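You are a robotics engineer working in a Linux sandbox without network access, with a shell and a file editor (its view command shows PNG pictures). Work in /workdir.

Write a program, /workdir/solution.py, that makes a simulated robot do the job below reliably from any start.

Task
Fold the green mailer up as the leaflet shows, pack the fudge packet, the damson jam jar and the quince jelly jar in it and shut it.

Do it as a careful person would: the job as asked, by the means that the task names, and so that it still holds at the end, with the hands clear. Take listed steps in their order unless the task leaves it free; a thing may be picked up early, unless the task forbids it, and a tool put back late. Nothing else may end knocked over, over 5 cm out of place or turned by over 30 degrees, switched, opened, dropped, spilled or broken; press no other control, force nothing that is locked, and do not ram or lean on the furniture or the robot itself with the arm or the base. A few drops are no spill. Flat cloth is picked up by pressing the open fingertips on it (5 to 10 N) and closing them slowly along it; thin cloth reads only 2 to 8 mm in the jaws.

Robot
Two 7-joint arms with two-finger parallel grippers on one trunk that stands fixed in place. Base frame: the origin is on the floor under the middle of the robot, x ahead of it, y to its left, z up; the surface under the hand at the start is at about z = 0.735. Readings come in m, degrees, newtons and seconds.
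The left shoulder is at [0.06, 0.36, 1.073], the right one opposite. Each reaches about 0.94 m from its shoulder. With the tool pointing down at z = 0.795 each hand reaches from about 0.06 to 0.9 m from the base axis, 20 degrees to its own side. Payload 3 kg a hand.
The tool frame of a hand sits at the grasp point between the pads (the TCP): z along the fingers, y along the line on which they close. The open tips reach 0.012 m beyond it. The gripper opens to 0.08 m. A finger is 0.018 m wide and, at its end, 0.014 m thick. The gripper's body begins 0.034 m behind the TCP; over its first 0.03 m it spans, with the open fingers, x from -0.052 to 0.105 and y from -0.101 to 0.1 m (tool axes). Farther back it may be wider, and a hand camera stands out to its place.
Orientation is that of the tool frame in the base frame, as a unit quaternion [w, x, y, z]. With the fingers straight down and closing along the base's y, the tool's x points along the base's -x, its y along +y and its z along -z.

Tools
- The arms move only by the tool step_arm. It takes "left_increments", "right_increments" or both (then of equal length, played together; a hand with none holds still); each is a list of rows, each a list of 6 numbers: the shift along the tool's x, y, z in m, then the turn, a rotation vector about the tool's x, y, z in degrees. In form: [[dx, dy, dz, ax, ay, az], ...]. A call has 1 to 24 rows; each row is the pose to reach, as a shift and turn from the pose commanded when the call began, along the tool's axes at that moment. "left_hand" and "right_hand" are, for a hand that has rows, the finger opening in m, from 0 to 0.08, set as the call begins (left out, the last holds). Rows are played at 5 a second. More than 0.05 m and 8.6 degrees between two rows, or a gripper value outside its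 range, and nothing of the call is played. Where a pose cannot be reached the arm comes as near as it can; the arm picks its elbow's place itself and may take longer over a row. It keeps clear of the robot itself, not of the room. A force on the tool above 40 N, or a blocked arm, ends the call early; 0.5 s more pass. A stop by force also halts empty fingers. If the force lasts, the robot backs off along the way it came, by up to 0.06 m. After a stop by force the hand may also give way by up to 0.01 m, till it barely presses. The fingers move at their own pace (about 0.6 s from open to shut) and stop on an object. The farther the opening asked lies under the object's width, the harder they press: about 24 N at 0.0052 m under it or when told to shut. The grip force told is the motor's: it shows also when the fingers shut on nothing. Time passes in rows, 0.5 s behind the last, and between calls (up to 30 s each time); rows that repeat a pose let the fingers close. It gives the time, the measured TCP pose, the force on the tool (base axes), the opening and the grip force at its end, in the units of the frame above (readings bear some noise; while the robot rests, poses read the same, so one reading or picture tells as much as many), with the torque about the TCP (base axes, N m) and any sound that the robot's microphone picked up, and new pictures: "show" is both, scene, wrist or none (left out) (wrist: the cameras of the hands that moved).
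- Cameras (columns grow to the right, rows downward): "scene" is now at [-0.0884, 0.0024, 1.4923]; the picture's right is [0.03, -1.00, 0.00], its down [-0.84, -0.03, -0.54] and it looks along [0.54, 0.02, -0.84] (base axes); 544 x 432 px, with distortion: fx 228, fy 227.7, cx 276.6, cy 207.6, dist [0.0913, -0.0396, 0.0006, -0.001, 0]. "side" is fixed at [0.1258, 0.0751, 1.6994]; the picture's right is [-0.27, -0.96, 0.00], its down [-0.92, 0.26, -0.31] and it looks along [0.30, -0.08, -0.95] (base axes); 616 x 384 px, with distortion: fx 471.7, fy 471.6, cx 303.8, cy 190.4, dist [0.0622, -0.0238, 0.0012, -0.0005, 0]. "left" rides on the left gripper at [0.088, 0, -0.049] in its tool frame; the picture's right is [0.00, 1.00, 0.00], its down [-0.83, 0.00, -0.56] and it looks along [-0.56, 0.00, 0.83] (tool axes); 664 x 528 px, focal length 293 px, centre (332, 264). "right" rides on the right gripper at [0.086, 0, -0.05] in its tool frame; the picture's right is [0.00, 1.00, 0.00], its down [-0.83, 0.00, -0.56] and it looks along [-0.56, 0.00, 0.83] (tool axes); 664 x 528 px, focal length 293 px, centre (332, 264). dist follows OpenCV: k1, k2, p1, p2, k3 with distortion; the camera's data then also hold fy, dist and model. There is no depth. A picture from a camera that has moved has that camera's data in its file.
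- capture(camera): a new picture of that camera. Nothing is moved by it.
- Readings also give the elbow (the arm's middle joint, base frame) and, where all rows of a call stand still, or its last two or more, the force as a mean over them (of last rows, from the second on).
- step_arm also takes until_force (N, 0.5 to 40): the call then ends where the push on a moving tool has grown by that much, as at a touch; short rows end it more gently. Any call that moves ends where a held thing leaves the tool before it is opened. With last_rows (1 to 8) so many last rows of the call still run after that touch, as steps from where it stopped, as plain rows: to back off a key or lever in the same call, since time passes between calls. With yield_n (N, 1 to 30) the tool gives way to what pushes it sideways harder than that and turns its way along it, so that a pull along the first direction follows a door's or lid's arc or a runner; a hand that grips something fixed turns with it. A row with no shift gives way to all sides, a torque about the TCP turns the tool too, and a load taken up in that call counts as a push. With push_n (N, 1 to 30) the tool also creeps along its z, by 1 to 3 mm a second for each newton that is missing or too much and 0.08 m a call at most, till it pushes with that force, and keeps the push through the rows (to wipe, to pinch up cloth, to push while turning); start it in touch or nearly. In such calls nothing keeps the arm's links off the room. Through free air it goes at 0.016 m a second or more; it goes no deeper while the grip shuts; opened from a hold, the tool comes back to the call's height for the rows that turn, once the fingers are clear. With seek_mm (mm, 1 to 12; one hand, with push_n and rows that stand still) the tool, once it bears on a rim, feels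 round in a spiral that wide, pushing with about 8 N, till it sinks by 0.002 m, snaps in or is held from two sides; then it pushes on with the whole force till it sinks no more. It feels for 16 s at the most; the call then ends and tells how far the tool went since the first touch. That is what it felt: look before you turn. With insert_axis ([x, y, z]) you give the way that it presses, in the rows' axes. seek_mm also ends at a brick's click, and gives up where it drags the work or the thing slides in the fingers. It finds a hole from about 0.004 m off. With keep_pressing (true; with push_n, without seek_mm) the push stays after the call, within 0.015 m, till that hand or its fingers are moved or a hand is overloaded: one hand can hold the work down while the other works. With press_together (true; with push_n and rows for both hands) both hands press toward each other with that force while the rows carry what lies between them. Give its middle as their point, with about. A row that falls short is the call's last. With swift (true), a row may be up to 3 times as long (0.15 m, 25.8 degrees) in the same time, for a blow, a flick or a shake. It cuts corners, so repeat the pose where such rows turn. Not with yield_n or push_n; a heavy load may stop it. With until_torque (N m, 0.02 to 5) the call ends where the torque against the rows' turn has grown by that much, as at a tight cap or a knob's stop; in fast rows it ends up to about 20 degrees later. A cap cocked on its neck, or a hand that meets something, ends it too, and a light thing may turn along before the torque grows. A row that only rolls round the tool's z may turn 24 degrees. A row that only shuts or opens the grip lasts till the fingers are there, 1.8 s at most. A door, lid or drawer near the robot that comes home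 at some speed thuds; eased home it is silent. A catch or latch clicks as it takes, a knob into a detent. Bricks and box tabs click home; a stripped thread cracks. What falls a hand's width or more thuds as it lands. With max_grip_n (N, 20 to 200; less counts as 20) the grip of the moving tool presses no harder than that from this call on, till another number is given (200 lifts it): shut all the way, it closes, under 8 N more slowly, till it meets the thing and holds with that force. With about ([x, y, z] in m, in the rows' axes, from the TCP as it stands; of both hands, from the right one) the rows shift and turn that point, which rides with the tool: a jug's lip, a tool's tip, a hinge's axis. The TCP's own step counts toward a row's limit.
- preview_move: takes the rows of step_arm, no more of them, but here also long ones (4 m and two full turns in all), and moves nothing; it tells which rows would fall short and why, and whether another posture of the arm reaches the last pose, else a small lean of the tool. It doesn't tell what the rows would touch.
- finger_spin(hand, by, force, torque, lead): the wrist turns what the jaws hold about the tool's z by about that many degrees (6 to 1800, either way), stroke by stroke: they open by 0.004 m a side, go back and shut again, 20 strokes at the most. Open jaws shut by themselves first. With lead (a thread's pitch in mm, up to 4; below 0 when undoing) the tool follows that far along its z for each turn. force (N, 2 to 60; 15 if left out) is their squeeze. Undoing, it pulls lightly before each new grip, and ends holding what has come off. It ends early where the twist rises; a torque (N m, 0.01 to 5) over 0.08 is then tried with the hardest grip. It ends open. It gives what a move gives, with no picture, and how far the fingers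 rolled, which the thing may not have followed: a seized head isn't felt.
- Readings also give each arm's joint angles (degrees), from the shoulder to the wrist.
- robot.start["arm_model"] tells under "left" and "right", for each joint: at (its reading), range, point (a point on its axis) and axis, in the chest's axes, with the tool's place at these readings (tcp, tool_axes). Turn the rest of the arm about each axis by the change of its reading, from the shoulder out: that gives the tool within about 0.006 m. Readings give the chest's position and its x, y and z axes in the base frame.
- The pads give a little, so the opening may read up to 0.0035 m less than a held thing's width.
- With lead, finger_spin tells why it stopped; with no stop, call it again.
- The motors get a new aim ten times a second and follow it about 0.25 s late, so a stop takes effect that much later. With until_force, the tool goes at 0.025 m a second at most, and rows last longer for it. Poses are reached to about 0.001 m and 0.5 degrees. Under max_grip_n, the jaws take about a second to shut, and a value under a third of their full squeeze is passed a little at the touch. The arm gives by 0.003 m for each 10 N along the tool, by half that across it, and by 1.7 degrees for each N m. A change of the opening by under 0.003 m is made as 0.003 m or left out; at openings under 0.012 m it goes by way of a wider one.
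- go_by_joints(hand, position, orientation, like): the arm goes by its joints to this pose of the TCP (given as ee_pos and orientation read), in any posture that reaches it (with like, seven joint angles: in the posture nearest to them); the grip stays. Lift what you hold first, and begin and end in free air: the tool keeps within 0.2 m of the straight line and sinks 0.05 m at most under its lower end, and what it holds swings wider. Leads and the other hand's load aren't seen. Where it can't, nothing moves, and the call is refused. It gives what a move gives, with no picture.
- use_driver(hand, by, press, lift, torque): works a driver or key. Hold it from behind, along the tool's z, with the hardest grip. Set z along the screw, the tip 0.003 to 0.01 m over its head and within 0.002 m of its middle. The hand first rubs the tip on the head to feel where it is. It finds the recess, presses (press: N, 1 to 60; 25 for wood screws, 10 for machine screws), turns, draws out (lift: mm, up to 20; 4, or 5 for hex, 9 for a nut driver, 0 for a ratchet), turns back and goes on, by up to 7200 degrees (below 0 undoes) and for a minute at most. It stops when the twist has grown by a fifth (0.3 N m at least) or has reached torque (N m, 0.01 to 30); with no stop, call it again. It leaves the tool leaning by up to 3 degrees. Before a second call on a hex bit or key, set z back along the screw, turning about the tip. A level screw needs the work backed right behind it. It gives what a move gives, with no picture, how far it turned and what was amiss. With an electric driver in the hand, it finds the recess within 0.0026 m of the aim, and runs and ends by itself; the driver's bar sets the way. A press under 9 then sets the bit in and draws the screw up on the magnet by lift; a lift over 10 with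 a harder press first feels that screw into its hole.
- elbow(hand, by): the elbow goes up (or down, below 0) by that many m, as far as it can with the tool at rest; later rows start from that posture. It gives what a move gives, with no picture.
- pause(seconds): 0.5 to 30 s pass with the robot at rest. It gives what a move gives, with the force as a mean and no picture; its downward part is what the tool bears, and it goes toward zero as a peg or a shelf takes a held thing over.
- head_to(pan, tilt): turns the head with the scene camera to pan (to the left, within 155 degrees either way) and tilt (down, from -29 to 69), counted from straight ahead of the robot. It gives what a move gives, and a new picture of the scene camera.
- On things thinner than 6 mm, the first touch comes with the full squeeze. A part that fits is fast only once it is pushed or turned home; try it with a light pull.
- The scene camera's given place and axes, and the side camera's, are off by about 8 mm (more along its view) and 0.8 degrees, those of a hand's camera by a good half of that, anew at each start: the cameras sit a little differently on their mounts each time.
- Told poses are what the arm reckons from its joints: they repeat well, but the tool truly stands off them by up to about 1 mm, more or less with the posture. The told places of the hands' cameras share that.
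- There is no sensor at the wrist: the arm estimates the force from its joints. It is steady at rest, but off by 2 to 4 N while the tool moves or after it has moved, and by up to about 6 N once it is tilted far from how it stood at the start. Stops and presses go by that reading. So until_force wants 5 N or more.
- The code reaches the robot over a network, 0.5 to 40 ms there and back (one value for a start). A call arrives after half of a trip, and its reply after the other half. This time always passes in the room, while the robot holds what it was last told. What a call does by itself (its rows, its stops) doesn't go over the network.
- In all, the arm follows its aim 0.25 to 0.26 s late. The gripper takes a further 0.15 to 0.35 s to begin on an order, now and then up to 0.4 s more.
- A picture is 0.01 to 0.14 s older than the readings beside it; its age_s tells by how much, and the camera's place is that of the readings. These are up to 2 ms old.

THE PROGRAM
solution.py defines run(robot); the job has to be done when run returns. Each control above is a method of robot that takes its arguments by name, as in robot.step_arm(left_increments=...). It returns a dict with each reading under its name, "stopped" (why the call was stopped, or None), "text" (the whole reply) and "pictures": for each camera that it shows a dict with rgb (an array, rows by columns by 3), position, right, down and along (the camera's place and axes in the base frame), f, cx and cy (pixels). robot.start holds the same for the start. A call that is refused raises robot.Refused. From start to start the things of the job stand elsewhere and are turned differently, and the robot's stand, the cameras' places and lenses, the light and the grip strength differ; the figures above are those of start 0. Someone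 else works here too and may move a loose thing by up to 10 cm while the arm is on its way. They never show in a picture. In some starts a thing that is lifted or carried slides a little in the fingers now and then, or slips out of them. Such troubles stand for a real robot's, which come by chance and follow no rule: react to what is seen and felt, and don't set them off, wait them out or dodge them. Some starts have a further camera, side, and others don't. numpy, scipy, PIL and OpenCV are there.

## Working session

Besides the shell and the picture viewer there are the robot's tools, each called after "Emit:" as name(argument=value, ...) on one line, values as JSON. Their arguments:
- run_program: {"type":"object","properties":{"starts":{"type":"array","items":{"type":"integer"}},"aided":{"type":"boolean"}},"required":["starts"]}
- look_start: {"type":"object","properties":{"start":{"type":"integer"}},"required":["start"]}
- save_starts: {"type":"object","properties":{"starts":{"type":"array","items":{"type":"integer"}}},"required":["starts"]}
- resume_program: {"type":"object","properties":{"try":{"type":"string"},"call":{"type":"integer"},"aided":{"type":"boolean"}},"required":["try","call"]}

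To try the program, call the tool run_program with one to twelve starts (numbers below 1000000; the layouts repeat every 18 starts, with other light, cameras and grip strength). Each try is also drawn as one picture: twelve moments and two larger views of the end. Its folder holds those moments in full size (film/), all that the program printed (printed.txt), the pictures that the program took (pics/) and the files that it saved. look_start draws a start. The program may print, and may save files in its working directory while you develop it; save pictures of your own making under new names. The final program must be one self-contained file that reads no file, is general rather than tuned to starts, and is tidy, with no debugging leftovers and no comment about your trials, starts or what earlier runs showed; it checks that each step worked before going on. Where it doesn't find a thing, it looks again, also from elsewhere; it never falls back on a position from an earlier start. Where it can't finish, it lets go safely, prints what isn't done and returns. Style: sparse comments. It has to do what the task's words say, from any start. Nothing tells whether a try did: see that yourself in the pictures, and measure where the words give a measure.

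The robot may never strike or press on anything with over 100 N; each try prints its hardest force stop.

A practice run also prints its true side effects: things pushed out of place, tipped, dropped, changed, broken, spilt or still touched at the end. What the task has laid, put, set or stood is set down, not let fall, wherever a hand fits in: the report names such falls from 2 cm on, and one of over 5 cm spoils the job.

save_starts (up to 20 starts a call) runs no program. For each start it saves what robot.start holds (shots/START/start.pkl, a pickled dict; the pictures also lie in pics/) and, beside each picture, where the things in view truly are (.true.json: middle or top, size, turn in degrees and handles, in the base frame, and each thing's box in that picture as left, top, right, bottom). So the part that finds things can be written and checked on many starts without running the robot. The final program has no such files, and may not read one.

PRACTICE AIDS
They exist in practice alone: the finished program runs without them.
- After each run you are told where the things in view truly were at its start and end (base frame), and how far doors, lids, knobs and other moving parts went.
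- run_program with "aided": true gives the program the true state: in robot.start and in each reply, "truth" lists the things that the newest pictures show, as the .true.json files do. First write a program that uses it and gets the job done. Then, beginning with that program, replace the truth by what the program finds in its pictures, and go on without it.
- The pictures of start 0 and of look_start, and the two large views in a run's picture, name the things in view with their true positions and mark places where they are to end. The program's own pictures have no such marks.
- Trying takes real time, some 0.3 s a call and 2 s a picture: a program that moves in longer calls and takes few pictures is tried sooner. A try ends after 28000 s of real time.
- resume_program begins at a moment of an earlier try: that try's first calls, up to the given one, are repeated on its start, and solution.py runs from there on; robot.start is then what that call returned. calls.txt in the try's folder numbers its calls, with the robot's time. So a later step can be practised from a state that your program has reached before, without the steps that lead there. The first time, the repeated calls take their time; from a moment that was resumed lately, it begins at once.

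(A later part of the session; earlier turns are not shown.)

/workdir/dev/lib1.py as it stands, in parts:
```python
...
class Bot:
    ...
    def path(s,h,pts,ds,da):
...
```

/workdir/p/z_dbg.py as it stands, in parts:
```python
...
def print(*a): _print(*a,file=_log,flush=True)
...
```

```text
truly, at the start (base frame, m): green mailer middle [0.531, 0.182, 0.736], turned -79.0 degrees; fudge packet middle [0.539, -0.218, 0.744], turned 15.0 degrees; green mailer inside top [0.535, 0.182, 0.738], turned -79.0 degrees; damson jam jar middle [0.704, 0.391, 0.755], turned -158.0 degrees; quince jelly jar middle [0.403, 0.358, 0.755], turned 46.0 degrees; green mailer right inner wall middle [0.566, -0.006, 0.736], turned to -0.0 degrees (shut 90.0, open 0.0); green mailer right wall top middle [0.559, 0.027, 0.736], turned to -0.0 degrees (shut 90.0, open 0.0); green mailer right outer wall middle [0.553, 0.061, 0.736], turned to -0.0 degrees (shut 90.0, open 0.0); green mailer right front ear middle [0.473, 0.06, 0.736], turned to -0.0 degrees (shut 90.0, open 0.0); green mailer right back ear middle [0.628, 0.089, 0.736], turned to 0.0 degrees (shut 90.0, open 0.0); green mailer right lid wing middle [0.706, 0.11, 0.736], turned to 0.0 degrees (shut 90.0, open 0.0); green mailer left inner wall middle [0.496, 0.37, 0.736], turned to -0.0 degrees (shut 90.0, open 0.0); green mailer left wall top middle [0.502, 0.336, 0.736], turned to -0.0 degrees (shut 90.0, open 0.0); green mailer left outer wall middle [0.508, 0.302, 0.736], turned to -0.0 degrees (shut 90.0, open 0.0); green mailer front wall middle [0.452, 0.167, 0.736], turned to 0.0 degrees (shut 90.0, open 0.0); green mailer back wall middle [0.61, 0.196, 0.736], turned to -0.0 degrees (shut 90.0, open 0.0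)
truly, at the end (base frame, m): green mailer middle [0.463, 0.013, 0.736], turned 86.0 degrees; fudge packet middle [0.456, -0.031, 0.747], turned -2.0 degrees; damson jam jar middle [0.483, 0.044, 0.758], turned 159.0 degrees; quince jelly jar middle [0.447, 0.012, 0.758], turned 43.0 degrees; green mailer right wall top middle [0.469, 0.1, 0.799], turned to 90.7 degrees (shut 90.0, open 0.0); green mailer left wall top middle [0.458, -0.075, 0.8], turned to 89.2 degrees (shut 90.0, open 0.0); green mailer right outer wall middle [0.469, 0.103, 0.768], turned to 89.6 degrees (shut 90.0, open 0.0); green mailer left outer wall middle [0.458, -0.078, 0.768], turned to 89.6 degrees (shut 90.0, open 0.0); green mailer right lid wing middle [0.466, 0.091, 0.774], turned to 92.8 degrees (shut 90.0, open 0.0); green mailer right back ear middle [0.442, 0.102, 0.766], turned to 89.4 degrees (shut 90.0, open 0.0); green mailer right inner wall middle [0.469, 0.096, 0.769], turned to 88.6 degrees (shut 90.0, open 0.0); green mailer right front ear middle [0.497, 0.098, 0.767], turned to 89.8 degrees (shut 90.0, open 0.0); green mailer left front ear middle [0.486, -0.077, 0.767], turned to 89.4 degrees (shut 90.0, open 0.0); green mailer left lid wing middle [0.456, -0.066, 0.774], turned to 91.0 degrees (shut 90.0, open 0.0); green mailer left inner wall middle [0.458, -0.071, 0.769], turned to 90.2 degrees (shut 90.0, open 0.0); green mailer left back ear middle [0.431, -0.073, 0.766], turned to 89.4 degrees (shut 90.0, open 0.0)
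truly, parts that move: green mailer right inner wall turns from 90 (shut) to 0 (open) degrees: -0 at the start, -0 to 110.6 on the way, 88.6 at the end; green mailer right wall top turns from 90 (shut) to 0 (open) degrees: -0 at the start, -0.2 to 99.2 on the way, 90.7 at the end; green mailer right outer wall turns from 90 (shut) to 0 (open) degrees: -0 at the start, -0 to 112.9 on the way, 89.6 at the end; green mailer right front ear turns from 90 (shut) to 0 (open) degrees: -0 at the start, -0 to 156.3 on the way, 89.8 at the end; green mailer right back ear turns from 90 (shut) to 0 (open) degrees: 0 at the start, 0 to 134 on the way, 89.4 at the end; green mailer right lid wing turns from 90 (shut) to 0 (open) degrees: 0 at the start, 0 to 172 on the way, 92.8 at the end; green mailer left inner wall turns from 90 (shut) to 0 (open) degrees: -0 at the start, -0 to 118.4 on the way, 90.2 at the end; green mailer left wall top turns from 90 (shut) to 0 (open) degrees: -0 at the start, -0.2 to 89.8 on the way, 89.2 at the end
The mailer is folded, packed and shut.

start 142: the program ran to its end; ended at 944 s after 530 calls; force stops 0; side effects: none; picture: runs/193_start142/film.png
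truly, at the start (base frame, m): green mailer middle [0.442, 0.046, 0.736], turned -92.0 degrees; fudge packet middle [0.611, -0.258, 0.744], turned 2.0 degrees; green mailer inside top [0.446, 0.046, 0.738], turned -92.0 degrees; damson jam jar middle [0.311, 0.271, 0.755], turned -126.0 degrees; quince jelly jar middle [0.505, 0.317, 0.755], turned 134.0 degrees; green mailer right lid wing middle [0.598, -0.061, 0.736], turned to 0.0 degrees (shut 90.0, open 0.0); leaflet middle [0.807, 0.079, 0.868], turned -89.0 degrees; green mailer right back ear middle [0.518, -0.065, 0.736], turned to 0.0 degrees (shut 90.0, open 0.0); green mailer tuck flap middle [0.676, 0.039, 0.736], turned to -0.0 degrees (shut 90.0, open 0.0); green mailer lid middle [0.601, 0.041, 0.736], turned to -0.0 degrees (shut 90.0, open 0.0); green mailer left inner wall middle [0.447, 0.237, 0.736], turned to -0.0 degrees (shut 90.0, open 0.0); green mailer back wall middle [0.522, 0.044, 0.736], turned to -0.0 degrees (shut 90.0, open 0.0); green mailer right wall top middle [0.437, -0.111, 0.736], turned to -0.0 degrees (shut 90.0, open 0.0); green mailer left wall top middle [0.446, 0.203, 0.736], turned to -0.0 degrees (shut 90.0, open 0.0); green mailer right outer wall middle [0.438, -0.077, 0.736], turned to -0.0 degrees (shut 90.0, open 0.0); green mailer right inner wall middle [0.436, -0.145, 0.736], turned to -0.0 degrees (shut 90.0, open 0.0)
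truly, at the end (base frame, m): green mailer middle [0.46, 0.01, 0.736], turned 86.0 degrees; fudge packet middle [0.454, -0.034, 0.747], turned -2.0 degrees; green mailer inside top [0.456, 0.011, 0.738], turned 86.0 degrees; damson jam jar middle [0.445, 0.009, 0.758], turned -132.0 degrees; quince jelly jar middle [0.477, 0.042, 0.758], turned 92.0 degrees; green mailer right wall top middle [0.466, 0.098, 0.799], turned to 90.6 degrees (shut 90.0, open 0.0); green mailer left wall top middle [0.454, -0.077, 0.8], turned to 88.9 degrees (shut 90.0, open 0.0); green mailer right outer wall middle [0.467, 0.101, 0.768], turned to 89.6 degrees (shut 90.0, open 0.0); green mailer left outer wall middle [0.454, -0.08, 0.768], turned to 89.6 degrees (shut 90.0, open 0.0); green mailer left front ear middle [0.482, -0.079, 0.767], turned to 89.4 degrees (shut 90.0, open 0.0); green mailer right inner wall middle [0.466, 0.094, 0.769], turned to 88.8 degrees (shut 90.0, open 0.0); green mailer right back ear middle [0.44, 0.1, 0.766], turned to 89.4 degrees (shut 90.0, open 0.0); green mailer right lid wing middle [0.464, 0.088, 0.774], turned to 94.2 degrees (shut 90.0, open 0.0); green mailer left inner wall middle [0.454, -0.073, 0.769], turned to 90.5 degrees (shut 90.0, open 0.0); green mailer right front ear middle [0.494, 0.096, 0.767], turned to 89.4 degrees (shut 90.0, open 0.0); green mailer left lid wing middle [0.453, -0.068, 0.774], turned to 93.1 degrees (shut 90.0, open 0.0)
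truly, parts that move: green mailer right lid wing turns from 90 (shut) to 0 (open) degrees: 0 at the start, 0 to 172 on the way, 94.2 at the end; green mailer right back ear turns from 90 (shut) to 0 (open) degrees: 0 at the start, 0 to 133.6 on the way, 89.4 at the end; green mailer tuck flap turns from 90 (shut) to 0 (open) degrees: -0 at the start, -0.3 to 116.7 on the way, 88.1 at the end; green mailer lid turns from 90 (shut) to 0 (open) degrees: -0 at the start, -2 to 91.5 on the way, 91.5 at the end; green mailer left inner wall turns from 90 (shut) to 0 (open) degrees: -0 at the start, -0 to 118.4 on the way, 90.5 at the end; green mailer back wall turns from 90 (shut) to 0 (open) degrees: -0 at the start, -0 to 115.1 on the way, 91.2 at the end; green mailer right wall top turns from 90 (shut) to 0 (open) degrees: -0 at the start, -0 to 99.2 on the way, 90.6 at the end; green mailer left wall top turns from 90 (shut) to 0 (open) degrees: -0 at the start, -0.2 to 89.5 on the way, 88.9 at the end
The mailer is folded, packed and shut.

start 143: the program ran to its end; ended at 979 s after 530 calls; force stops 0; side effects: none; picture: runs/193_start143/film.png
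truly, at the start (base frame, m): green mailer middle [0.43, -0.011, 0.736], turned 144.0 degrees; fudge packet middle [0.54, -0.231, 0.744], turned 41.0 degrees; green mailer inside top [0.428, -0.014, 0.738], turned 144.0 degrees; damson jam jar middle [0.357, 0.265, 0.755], turned -58.0 degrees; quince jelly jar middle [0.308, 0.168, 0.755], turned -4.0 degrees; green mailer left back ear middle [0.471, -0.139, 0.736], turned to 0.0 degrees (shut 90.0, open 0.0); green mailer left wall top middle [0.557, -0.104, 0.736], turned to -0.0 degrees (shut 90.0, open 0.0); green mailer left outer wall middle [0.529, -0.083, 0.736], turned to -0.0 degrees (shut 90.0, open 0.0); green mailer left lid wing middle [0.419, -0.2, 0.736], turned to 0.0 degrees (shut 90.0, open 0.0); green mailer left inner wall middle [0.585, -0.124, 0.736], turned to -0.0 degrees (shut 90.0, open 0.0); green mailer back wall middle [0.383, -0.076, 0.736], turned to -0.0 degrees (shut 90.0, open 0.0); green mailer left front ear middle [0.565, -0.012, 0.736], turned to -0.0 degrees (shut 90.0, open 0.0); green mailer lid middle [0.336, -0.14, 0.736], turned to -0.0 degrees (shut 90.0, open 0.0); green mailer right front ear middle [0.389, 0.117, 0.736], turned to -0.0 degrees (shut 90.0, open 0.0); green mailer front wall middle [0.478, 0.054, 0.736], turned to 0.0 degrees (shut 90.0, open 0.0); green mailer tuck flap middle [0.292, -0.2, 0.736], turned to -0.0 degrees (shut 90.0, open 0.0)
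truly, at the end (base frame, m): green mailer middle [0.462, 0.013, 0.736], turned 87.0 degrees; fudge packet middle [0.456, -0.028, 0.747], turned 0.0 degrees; green mailer inside top [0.458, 0.014, 0.738], turned 87.0 degrees; damson jam jar middle [0.477, 0.045, 0.758], turned -96.0 degrees; quince jelly jar middle [0.443, 0.016, 0.758], turned -8.0 degrees; green mailer right wall top middle [0.466, 0.101, 0.8], turned to 90.4 degrees (shut 90.0, open 0.0); green mailer left wall top middle [0.457, -0.074, 0.8], turned to 89.5 degrees (shut 90.0, open 0.0); green mailer right outer wall middle [0.466, 0.104, 0.768], turned to 89.6 degrees (shut 90.0, open 0.0); green mailer right inner wall middle [0.466, 0.097, 0.769], turned to 89.0 degrees (shut 90.0, open 0.0); green mailer right lid wing middle [0.464, 0.091, 0.774], turned to 94.2 degrees (shut 90.0, open 0.0); green mailer left outer wall middle [0.457, -0.077, 0.768], turned to 89.6 degrees (shut 90.0, open 0.0); green mailer right back ear middle [0.439, 0.102, 0.766], turned to 89.4 degrees (shut 90.0, open 0.0); green mailer right front ear middle [0.494, 0.1, 0.767], turned to 89.5 degrees (shut 90.0, open 0.0); green mailer left front ear middle [0.485, -0.075, 0.767], turned to 89.4 degrees (shut 90.0, open 0.0); green mailer left lid wing middle [0.456, -0.065, 0.774], turned to 91.4 degrees (shut 90.0, open 0.0); green mailer left inner wall middle [0.457, -0.07, 0.769], turned to 89.9 degrees (shut 90.0, open 0.0)
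truly, parts that move: green mailer left back ear turns from 90 (shut) to 0 (open) degrees: 0 at the start, 0 to 139.2 on the way, 89.4 at the end; green mailer left wall top turns from 90 (shut) to 0 (open) degrees: -0 at the start, -0.2 to 89.8 on the way, 89.5 at the end; green mailer left outer wall turns from 90 (shut) to 0 (open) degrees: -0 at the start, -0 to 113.3 on the way, 89.6 at the end; green mailer left lid wing turns from 90 (shut) to 0 (open) degrees: 0 at the start, -0.4 to 153.7 on the way, 91.4 at the end; green mailer left inner wall turns from 90 (shut) to 0 (open) degrees: -0 at the start, -0 to 116.8 on the way, 89.9 at the end; green mailer back wall turns from 90 (shut) to 0 (open) degrees: -0 at the start, -0 to 115.9 on the way, 91.2 at the end; green mailer left front ear turns from 90 (shut) to 0 (open) degrees: -0 at the start, -0 to 156.7 on the way, 89.4 at the end; green mailer lid turns from 90 (shut) to 0 (open) degrees: -0 at the start, -1.8 to 91.5 on the way, 91.5 at the end
The mailer is folded, packed and shut.

start 144: the program ran to its end; ended at 931 s after 511 calls; force stops 0; side effects: none; picture: runs/193_start144/film.png
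truly, at the start (base frame, m): green mailer middle [0.356, -0.044, 0.736], turned -61.0 degrees; fudge packet middle [0.535, -0.258, 0.744], turned -79.0 degrees; green mailer inside top [0.359, -0.042, 0.738], turned -61.0 degrees; damson jam jar middle [0.29, 0.311, 0.755], turned 96.0 degrees; quince jelly jar middle [0.527, 0.223, 0.755], turned 25.0 degrees; green mailer left lid wing middle [0.445, 0.123, 0.736], turned to 0.0 degrees (shut 90.0, open 0.0); leaflet middle [0.75, -0.106, 0.868], turned -99.0 degrees; green mailer right inner wall middle [0.449, -0.211, 0.736], turned to -0.0 degrees (shut 90.0, open 0.0); green mailer right wall top middle [0.433, -0.181, 0.736], turned to -0.0 degrees (shut 90.0, open 0.0); green mailer tuck flap middle [0.561, 0.071, 0.736], turned to -0.0 degrees (shut 90.0, open 0.0); green mailer right back ear middle [0.478, -0.1, 0.736], turned to 0.0 degrees (shut 90.0, open 0.0); green mailer right outer wall middle [0.416, -0.151, 0.736], turned to -0.0 degrees (shut 90.0, open 0.0); green mailer left back ear middle [0.372, 0.09, 0.736], turned to 0.0 degrees (shut 90.0, open 0.0); green mailer right lid wing middle [0.545, -0.055, 0.736], turned to 0.0 degrees (shut 90.0, open 0.0); green mailer lid middle [0.495, 0.034, 0.736], turned to -0.0 degrees (shut 90.0, open 0.0); green mailer right front ear middle [0.34, -0.177, 0.736], turned to -0.0 degrees (shut 90.0, open 0.0)
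truly, at the end (base frame, m): green mailer middle [0.464, 0.006, 0.736], turned 89.0 degrees; fudge packet middle [0.458, -0.037, 0.747], turned 1.0 degrees; green mailer inside top [0.46, 0.006, 0.738], turned 89.0 degrees; damson jam jar middle [0.48, 0.039, 0.758], turned 64.0 degrees; quince jelly jar middle [0.446, 0.006, 0.758], turned 25.0 degrees; green mailer left wall top middle [0.463, -0.081, 0.799], turned to 93.3 degrees (shut 90.0, open 0.0); green mailer right wall top middle [0.465, 0.094, 0.8], turned to 90.4 degrees (shut 90.0, open 0.0); green mailer left outer wall middle [0.463, -0.085, 0.768], turned to 89.6 degrees (shut 90.0, open 0.0); green mailer left front ear middle [0.491, -0.082, 0.767], turned to 89.4 degrees (shut 90.0, open 0.0); green mailer left lid wing middle [0.461, -0.072, 0.774], turned to 92.1 degrees (shut 90.0, open 0.0); green mailer left inner wall middle [0.463, -0.078, 0.768], turned to 86.0 degrees (shut 90.0, open 0.0); green mailer right outer wall middle [0.465, 0.097, 0.768], turned to 89.6 degrees (shut 90.0, open 0.0); green mailer left back ear middle [0.436, -0.081, 0.766], turned to 89.4 degrees (shut 90.0, open 0.0); green mailer right front ear middle [0.493, 0.094, 0.767], turned to 89.4 degrees (shut 90.0, open 0.0); green mailer right inner wall middle [0.465, 0.09, 0.769], turned to 88.9 degrees (shut 90.0, open 0.0); green mailer right lid wing middle [0.463, 0.084, 0.774], turned to 95.1 degrees (shut 90.0, open 0.0)
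truly, parts that move: green mailer left lid wing turns from 90 (shut) to 0 (open) degrees: 0 at the start, -0.2 to 157.1 on the way, 92.1 at the end; green mailer right inner wall turns from 90 (shut) to 0 (open) degrees: -0 at the start, -0 to 112 on the way, 88.9 at the end; green mailer right wall top turns from 90 (shut) to 0 (open) degrees: -0 at the start, -0.1 to 99.1 on the way, 90.4 at the end; green mailer tuck flap turns from 90 (shut) to 0 (open) degrees: -0 at the start, -1.3 to 116.9 on the way, 88.1 at the end; green mailer right back ear turns from 90 (shut) to 0 (open) degrees: 0 at the start, 0 to 134.7 on the way, 89.4 at the end; green mailer right outer wall turns from 90 (shut) to 0 (open) degrees: -0 at the start, -0 to 113.2 on the way, 89.6 at the end; green mailer left back ear turns from 90 (shut) to 0 (open) degrees: 0 at the start, 0 to 135 on the way, 89.4 at the end; green mailer right lid wing turns from 90 (shut) to 0 (open) degrees: 0 at the start, 0 to 172 on the way, 95.1 at the end
The mailer is folded, packed and shut.
```

```bash
cd /workdir && for d in runs/193_*; do echo "== $d"; cat $d/printed.txt; done
```

```text
== runs/193_start123
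The mailer is folded, packed and shut.
== runs/193_start134
The mailer is folded, packed and shut.
== runs/193_start135
The mailer is folded, packed and shut.
== runs/193_start136
The mailer is folded, packed and shut.
== runs/193_start137
The mailer is folded, packed and shut.
== runs/193_start138
The mailer is folded, packed and shut.
== runs/193_start139
The mailer is folded, packed and shut.
== runs/193_start140
The mailer is folded, packed and shut.
== runs/193_start141
The mailer is folded, packed and shut.
== runs/193_start142
The mailer is folded, packed and shut.
== runs/193_start143
The mailer is folded, packed and shut.
== runs/193_start144
The mailer is folded, packed and shut.
```

```bash
cd /workdir && for s in 123 135; do echo == $s; grep -n -i -E "stop|force" runs/193_start$s/calls.txt | grep -i -v until_force | head -8; done; head -c 600 runs/193_start135/calls.txt; echo; ls runs/193_start135 runs/193_start135/film; ls runs/193_start135/pics | grep png | tail -22
```

```text
== 123
== 135
1 1.1 s head_to
2 3.2 s go_by_joints
3 5.8 s go_by_joints
4 5.8 s capture
5 5.8 s capture
6 8.5 s go_by_joints
7 8.5 s capture
8 13.6 s go_by_joints
9 13.6 s capture
10 18.7 s go_by_joints
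11 18.7 s capture
12 21.3 s go_by_joints
13 21.3 s capture
14 26.4 s go_by_joints
15 26.4 s capture
16 31.3 s go_by_joints
17 31.3 s capture
18 54.2 s go_by_joints
19 54.9 s step_arm
20 55.6 s step_arm
21 55.6 s capture
22 56.5 s step_arm
23 56.5 s capture
24 57.2 s step_arm
25 59.7 s step_arm
26 62.0 s step_arm
27 63.1 s step_arm
28 63.8 s step_arm
29 66.1 s step_arm
30 67.0 s step_arm
31 68.7 s step_arm
32
runs/193_start135:
calls.txt
film
film.png
pics
printed.txt
solution.py

runs/193_start135/film:
00_0s.png
01_60s.png
02_110s.png
03_154s.png
04_222s.png
05_350s.png
06_517s.png
07_632s.png
08_724s.png
09_781s.png
10_864s.png
11_936s.png
454_left.png
456_left.png
463_right.png
464_scene.png
475_left.png
476_right.png
477_scene.png
478_left.png
479_right.png
480_left.png
481_right.png
482_scene.png
505_left.png
506_right.png
507_scene.png
532_left.png
533_scene.png
541_left.png
542_scene.png
567_left.png
568_right.png
569_scene.png
```

View /workdir/runs/193_start135/film.png

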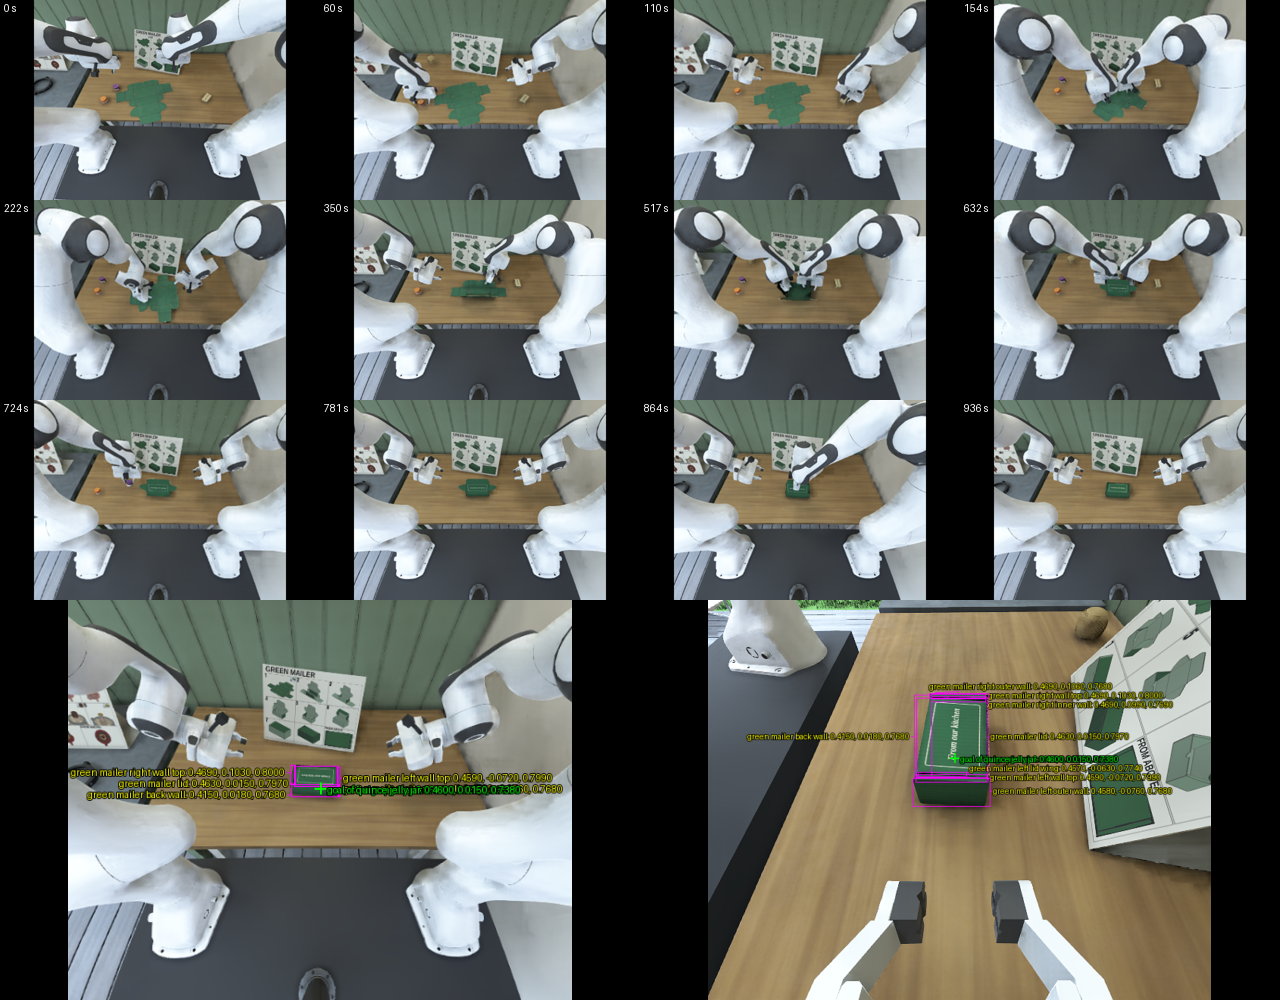

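```bash
cd /workdir && cat > dev/mont193.py <<'E'
import glob,os,re
from PIL import Image,ImageDraw
rows=[]
for d in sorted(glob.glob('runs/193_start*')):
    fs=sorted(glob.glob(d+'/pics/*.png'),key=lambda f:int(os.path.basename(f).split('_')[0]))
    n=[(int(os.path.basename(f).split('_')[0]),os.path.basename(f).split('_')[1][:-4],f) for f in fs]
    scenes=[i for i,x in enumerate(n) if x[1]=='scene']
    print(d,[(x[0],x[1][0]) for x in n[-20:]])
    rows.append((d,n))
W=Image.new('RGB',(6*260,4*207))
for k,(d,n) in enumerate(rows):
    # last left+right+scene triple before the lid is handled
    trip=[i for i in range(len(n)-2) if [x[1] for x in n[i:i+3]]==['left','right','scene']]
    for j,i in enumerate((trip[-3],trip[-1])):
        im=Image.open(n[i+1][2]).convert('RGB').crop((150,40,520,334)).resize((260,207))
        ImageDraw.Draw(im).text((4,4),d[-3:]+' '+str(n[i+1][0]),fill='yellow')
        W.paste(im,((k%3*2+j)*260,k//3*207))
W.save('dev/mont193.png')
E
python3 dev/mont193.py | cut -c1-330 | head -3; cmp solution.py sol_clean6.py && cmp solution.py runs/193_start135/solution.py && echo same
```

```text
runs/193_start123 [(449, 'r'), (450, 's'), (461, 'l'), (462, 'r'), (463, 's'), (464, 'l'), (465, 'r'), (466, 'l'), (467, 'r'), (468, 's'), (491, 'l'), (492, 'r'), (493, 's'), (518, 'l'), (519, 's'), (527, 'l'), (528, 's'), (554, 'l'), (555, 'r'), (556, 's')]
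runs/193_start134 [(456, 'r'), (457, 's'), (468, 'l'), (469, 'r'), (470, 's'), (471, 'l'), (472, 'r'), (473, 'l'), (474, 'r'), (475, 's'), (498, 'l'), (499, 'r'), (500, 's'), (525, 'l'), (526, 's'), (534, 'l'), (535, 's'), (561, 'l'), (562, 'r'), (563, 's')]
runs/193_start135 [(463, 'r'), (464, 's'), (475, 'l'), (476, 'r'), (477, 's'), (478, 'l'), (479, 'r'), (480, 'l'), (481, 'r'), (482, 's'), (505, 'l'), (506, 'r'), (507, 's'), (532, 'l'), (533, 's'), (541, 'l'), (542, 's'), (567, 'l'), (568, 'r'), (569, 's')]
same
```

View /workdir/dev/mont193.png

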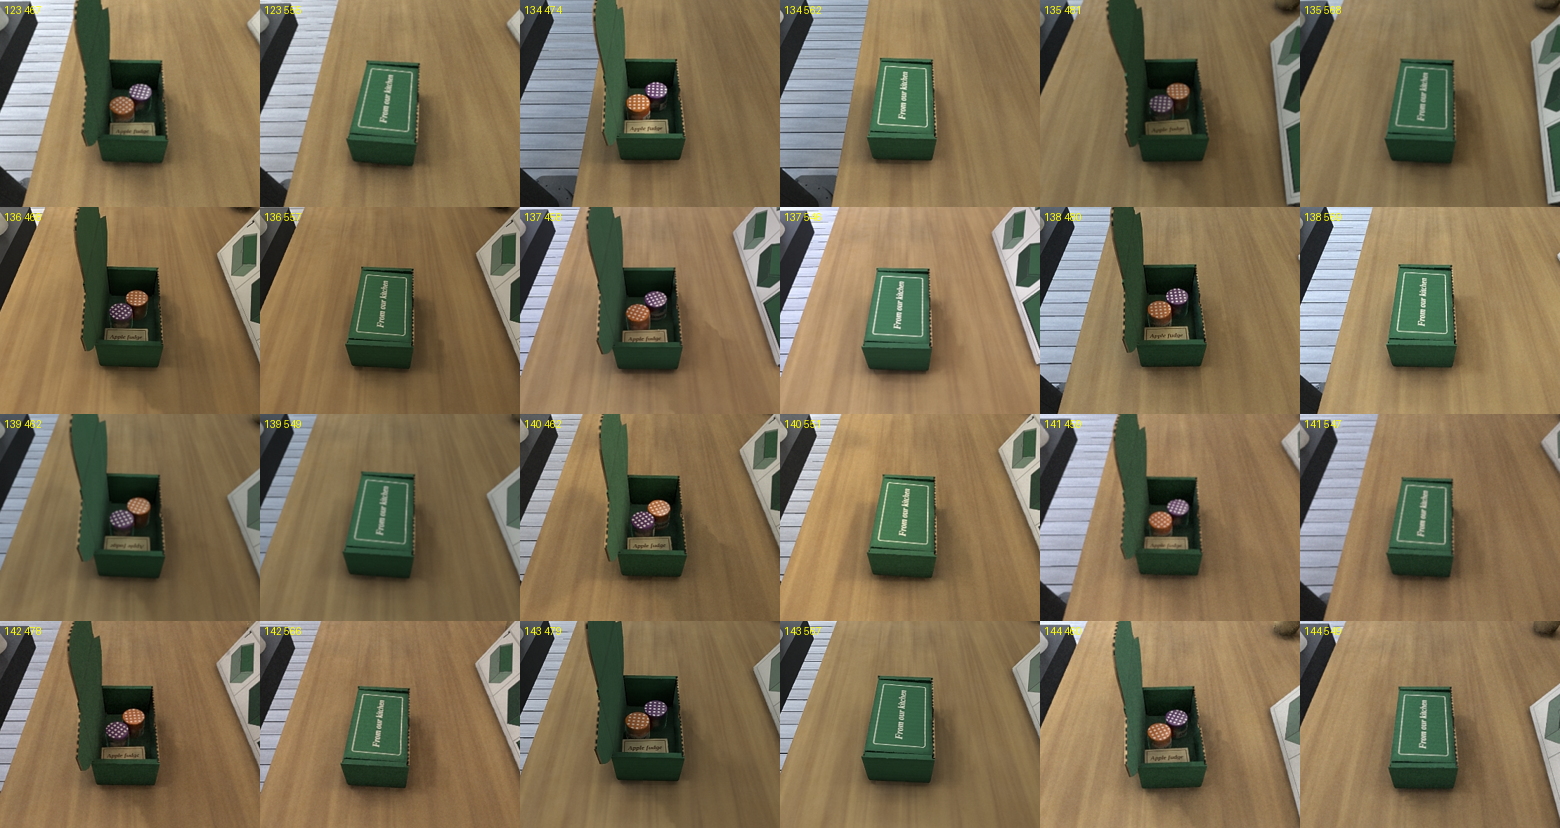

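```bash
cd /workdir && cmp solution.py sol_clean6.py && python3 -m py_compile solution.py && grep -n -E "#|print\(|open\(|truth|import " solution.py; sed -n '/^def run/,$p' solution.py
```

```text
2:import re
3:from contextlib import suppress
5:import cv2
6:import numpy as np
7:from scipy.ndimage import map_coordinates
8:from scipy.spatial.transform import Rotation
15:# Corners of the gripper's body, plug and camera in the tool frame.
76:# Parent panel, point and axis of each crease, in the mailer's own frame: x along the base, y toward the lid.
207:            # A stop also relaxes the idle hand, which has to bear down again.
213:            # Card that gives way between the jaws is taken for a lost load, and one jolt may be card that caught.
447:        # Cut edges of card and shaded sides of the packet look like wood, so only the face turned to the camera counts.
713:        # A cut-off item does not show its heading, and a long way or a wide turn has to be planned anew.
727:                print(f'The {item.name} was heard to crack in the grip.')
1116:            # Rolling outward lifts a tab that drags on the base.
1126:    # The roll keeps the palm off the side wall, under which the back ear has yet to pass.
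1417:            print(f'The {h} hand could not be taken clear: {trouble}')
1436:            print(f'Stopped: {trouble}. Not done:', '; '.join(name for name, _ in STEPS[i:]))
1438:    print('The mailer is folded, packed and shut.')
def run(robot):
    rig = Rig(robot)
    for i, (_, stages) in enumerate(STEPS):
        try:
            for stage in stages:
                stage(rig)
        except (Trouble, robot.Refused) as trouble:
            give_up(rig)
            print(f'Stopped: {trouble}. Not done:', '; '.join(name for name, _ in STEPS[i:]))
            return
    print('The mailer is folded, packed and shut.')
```

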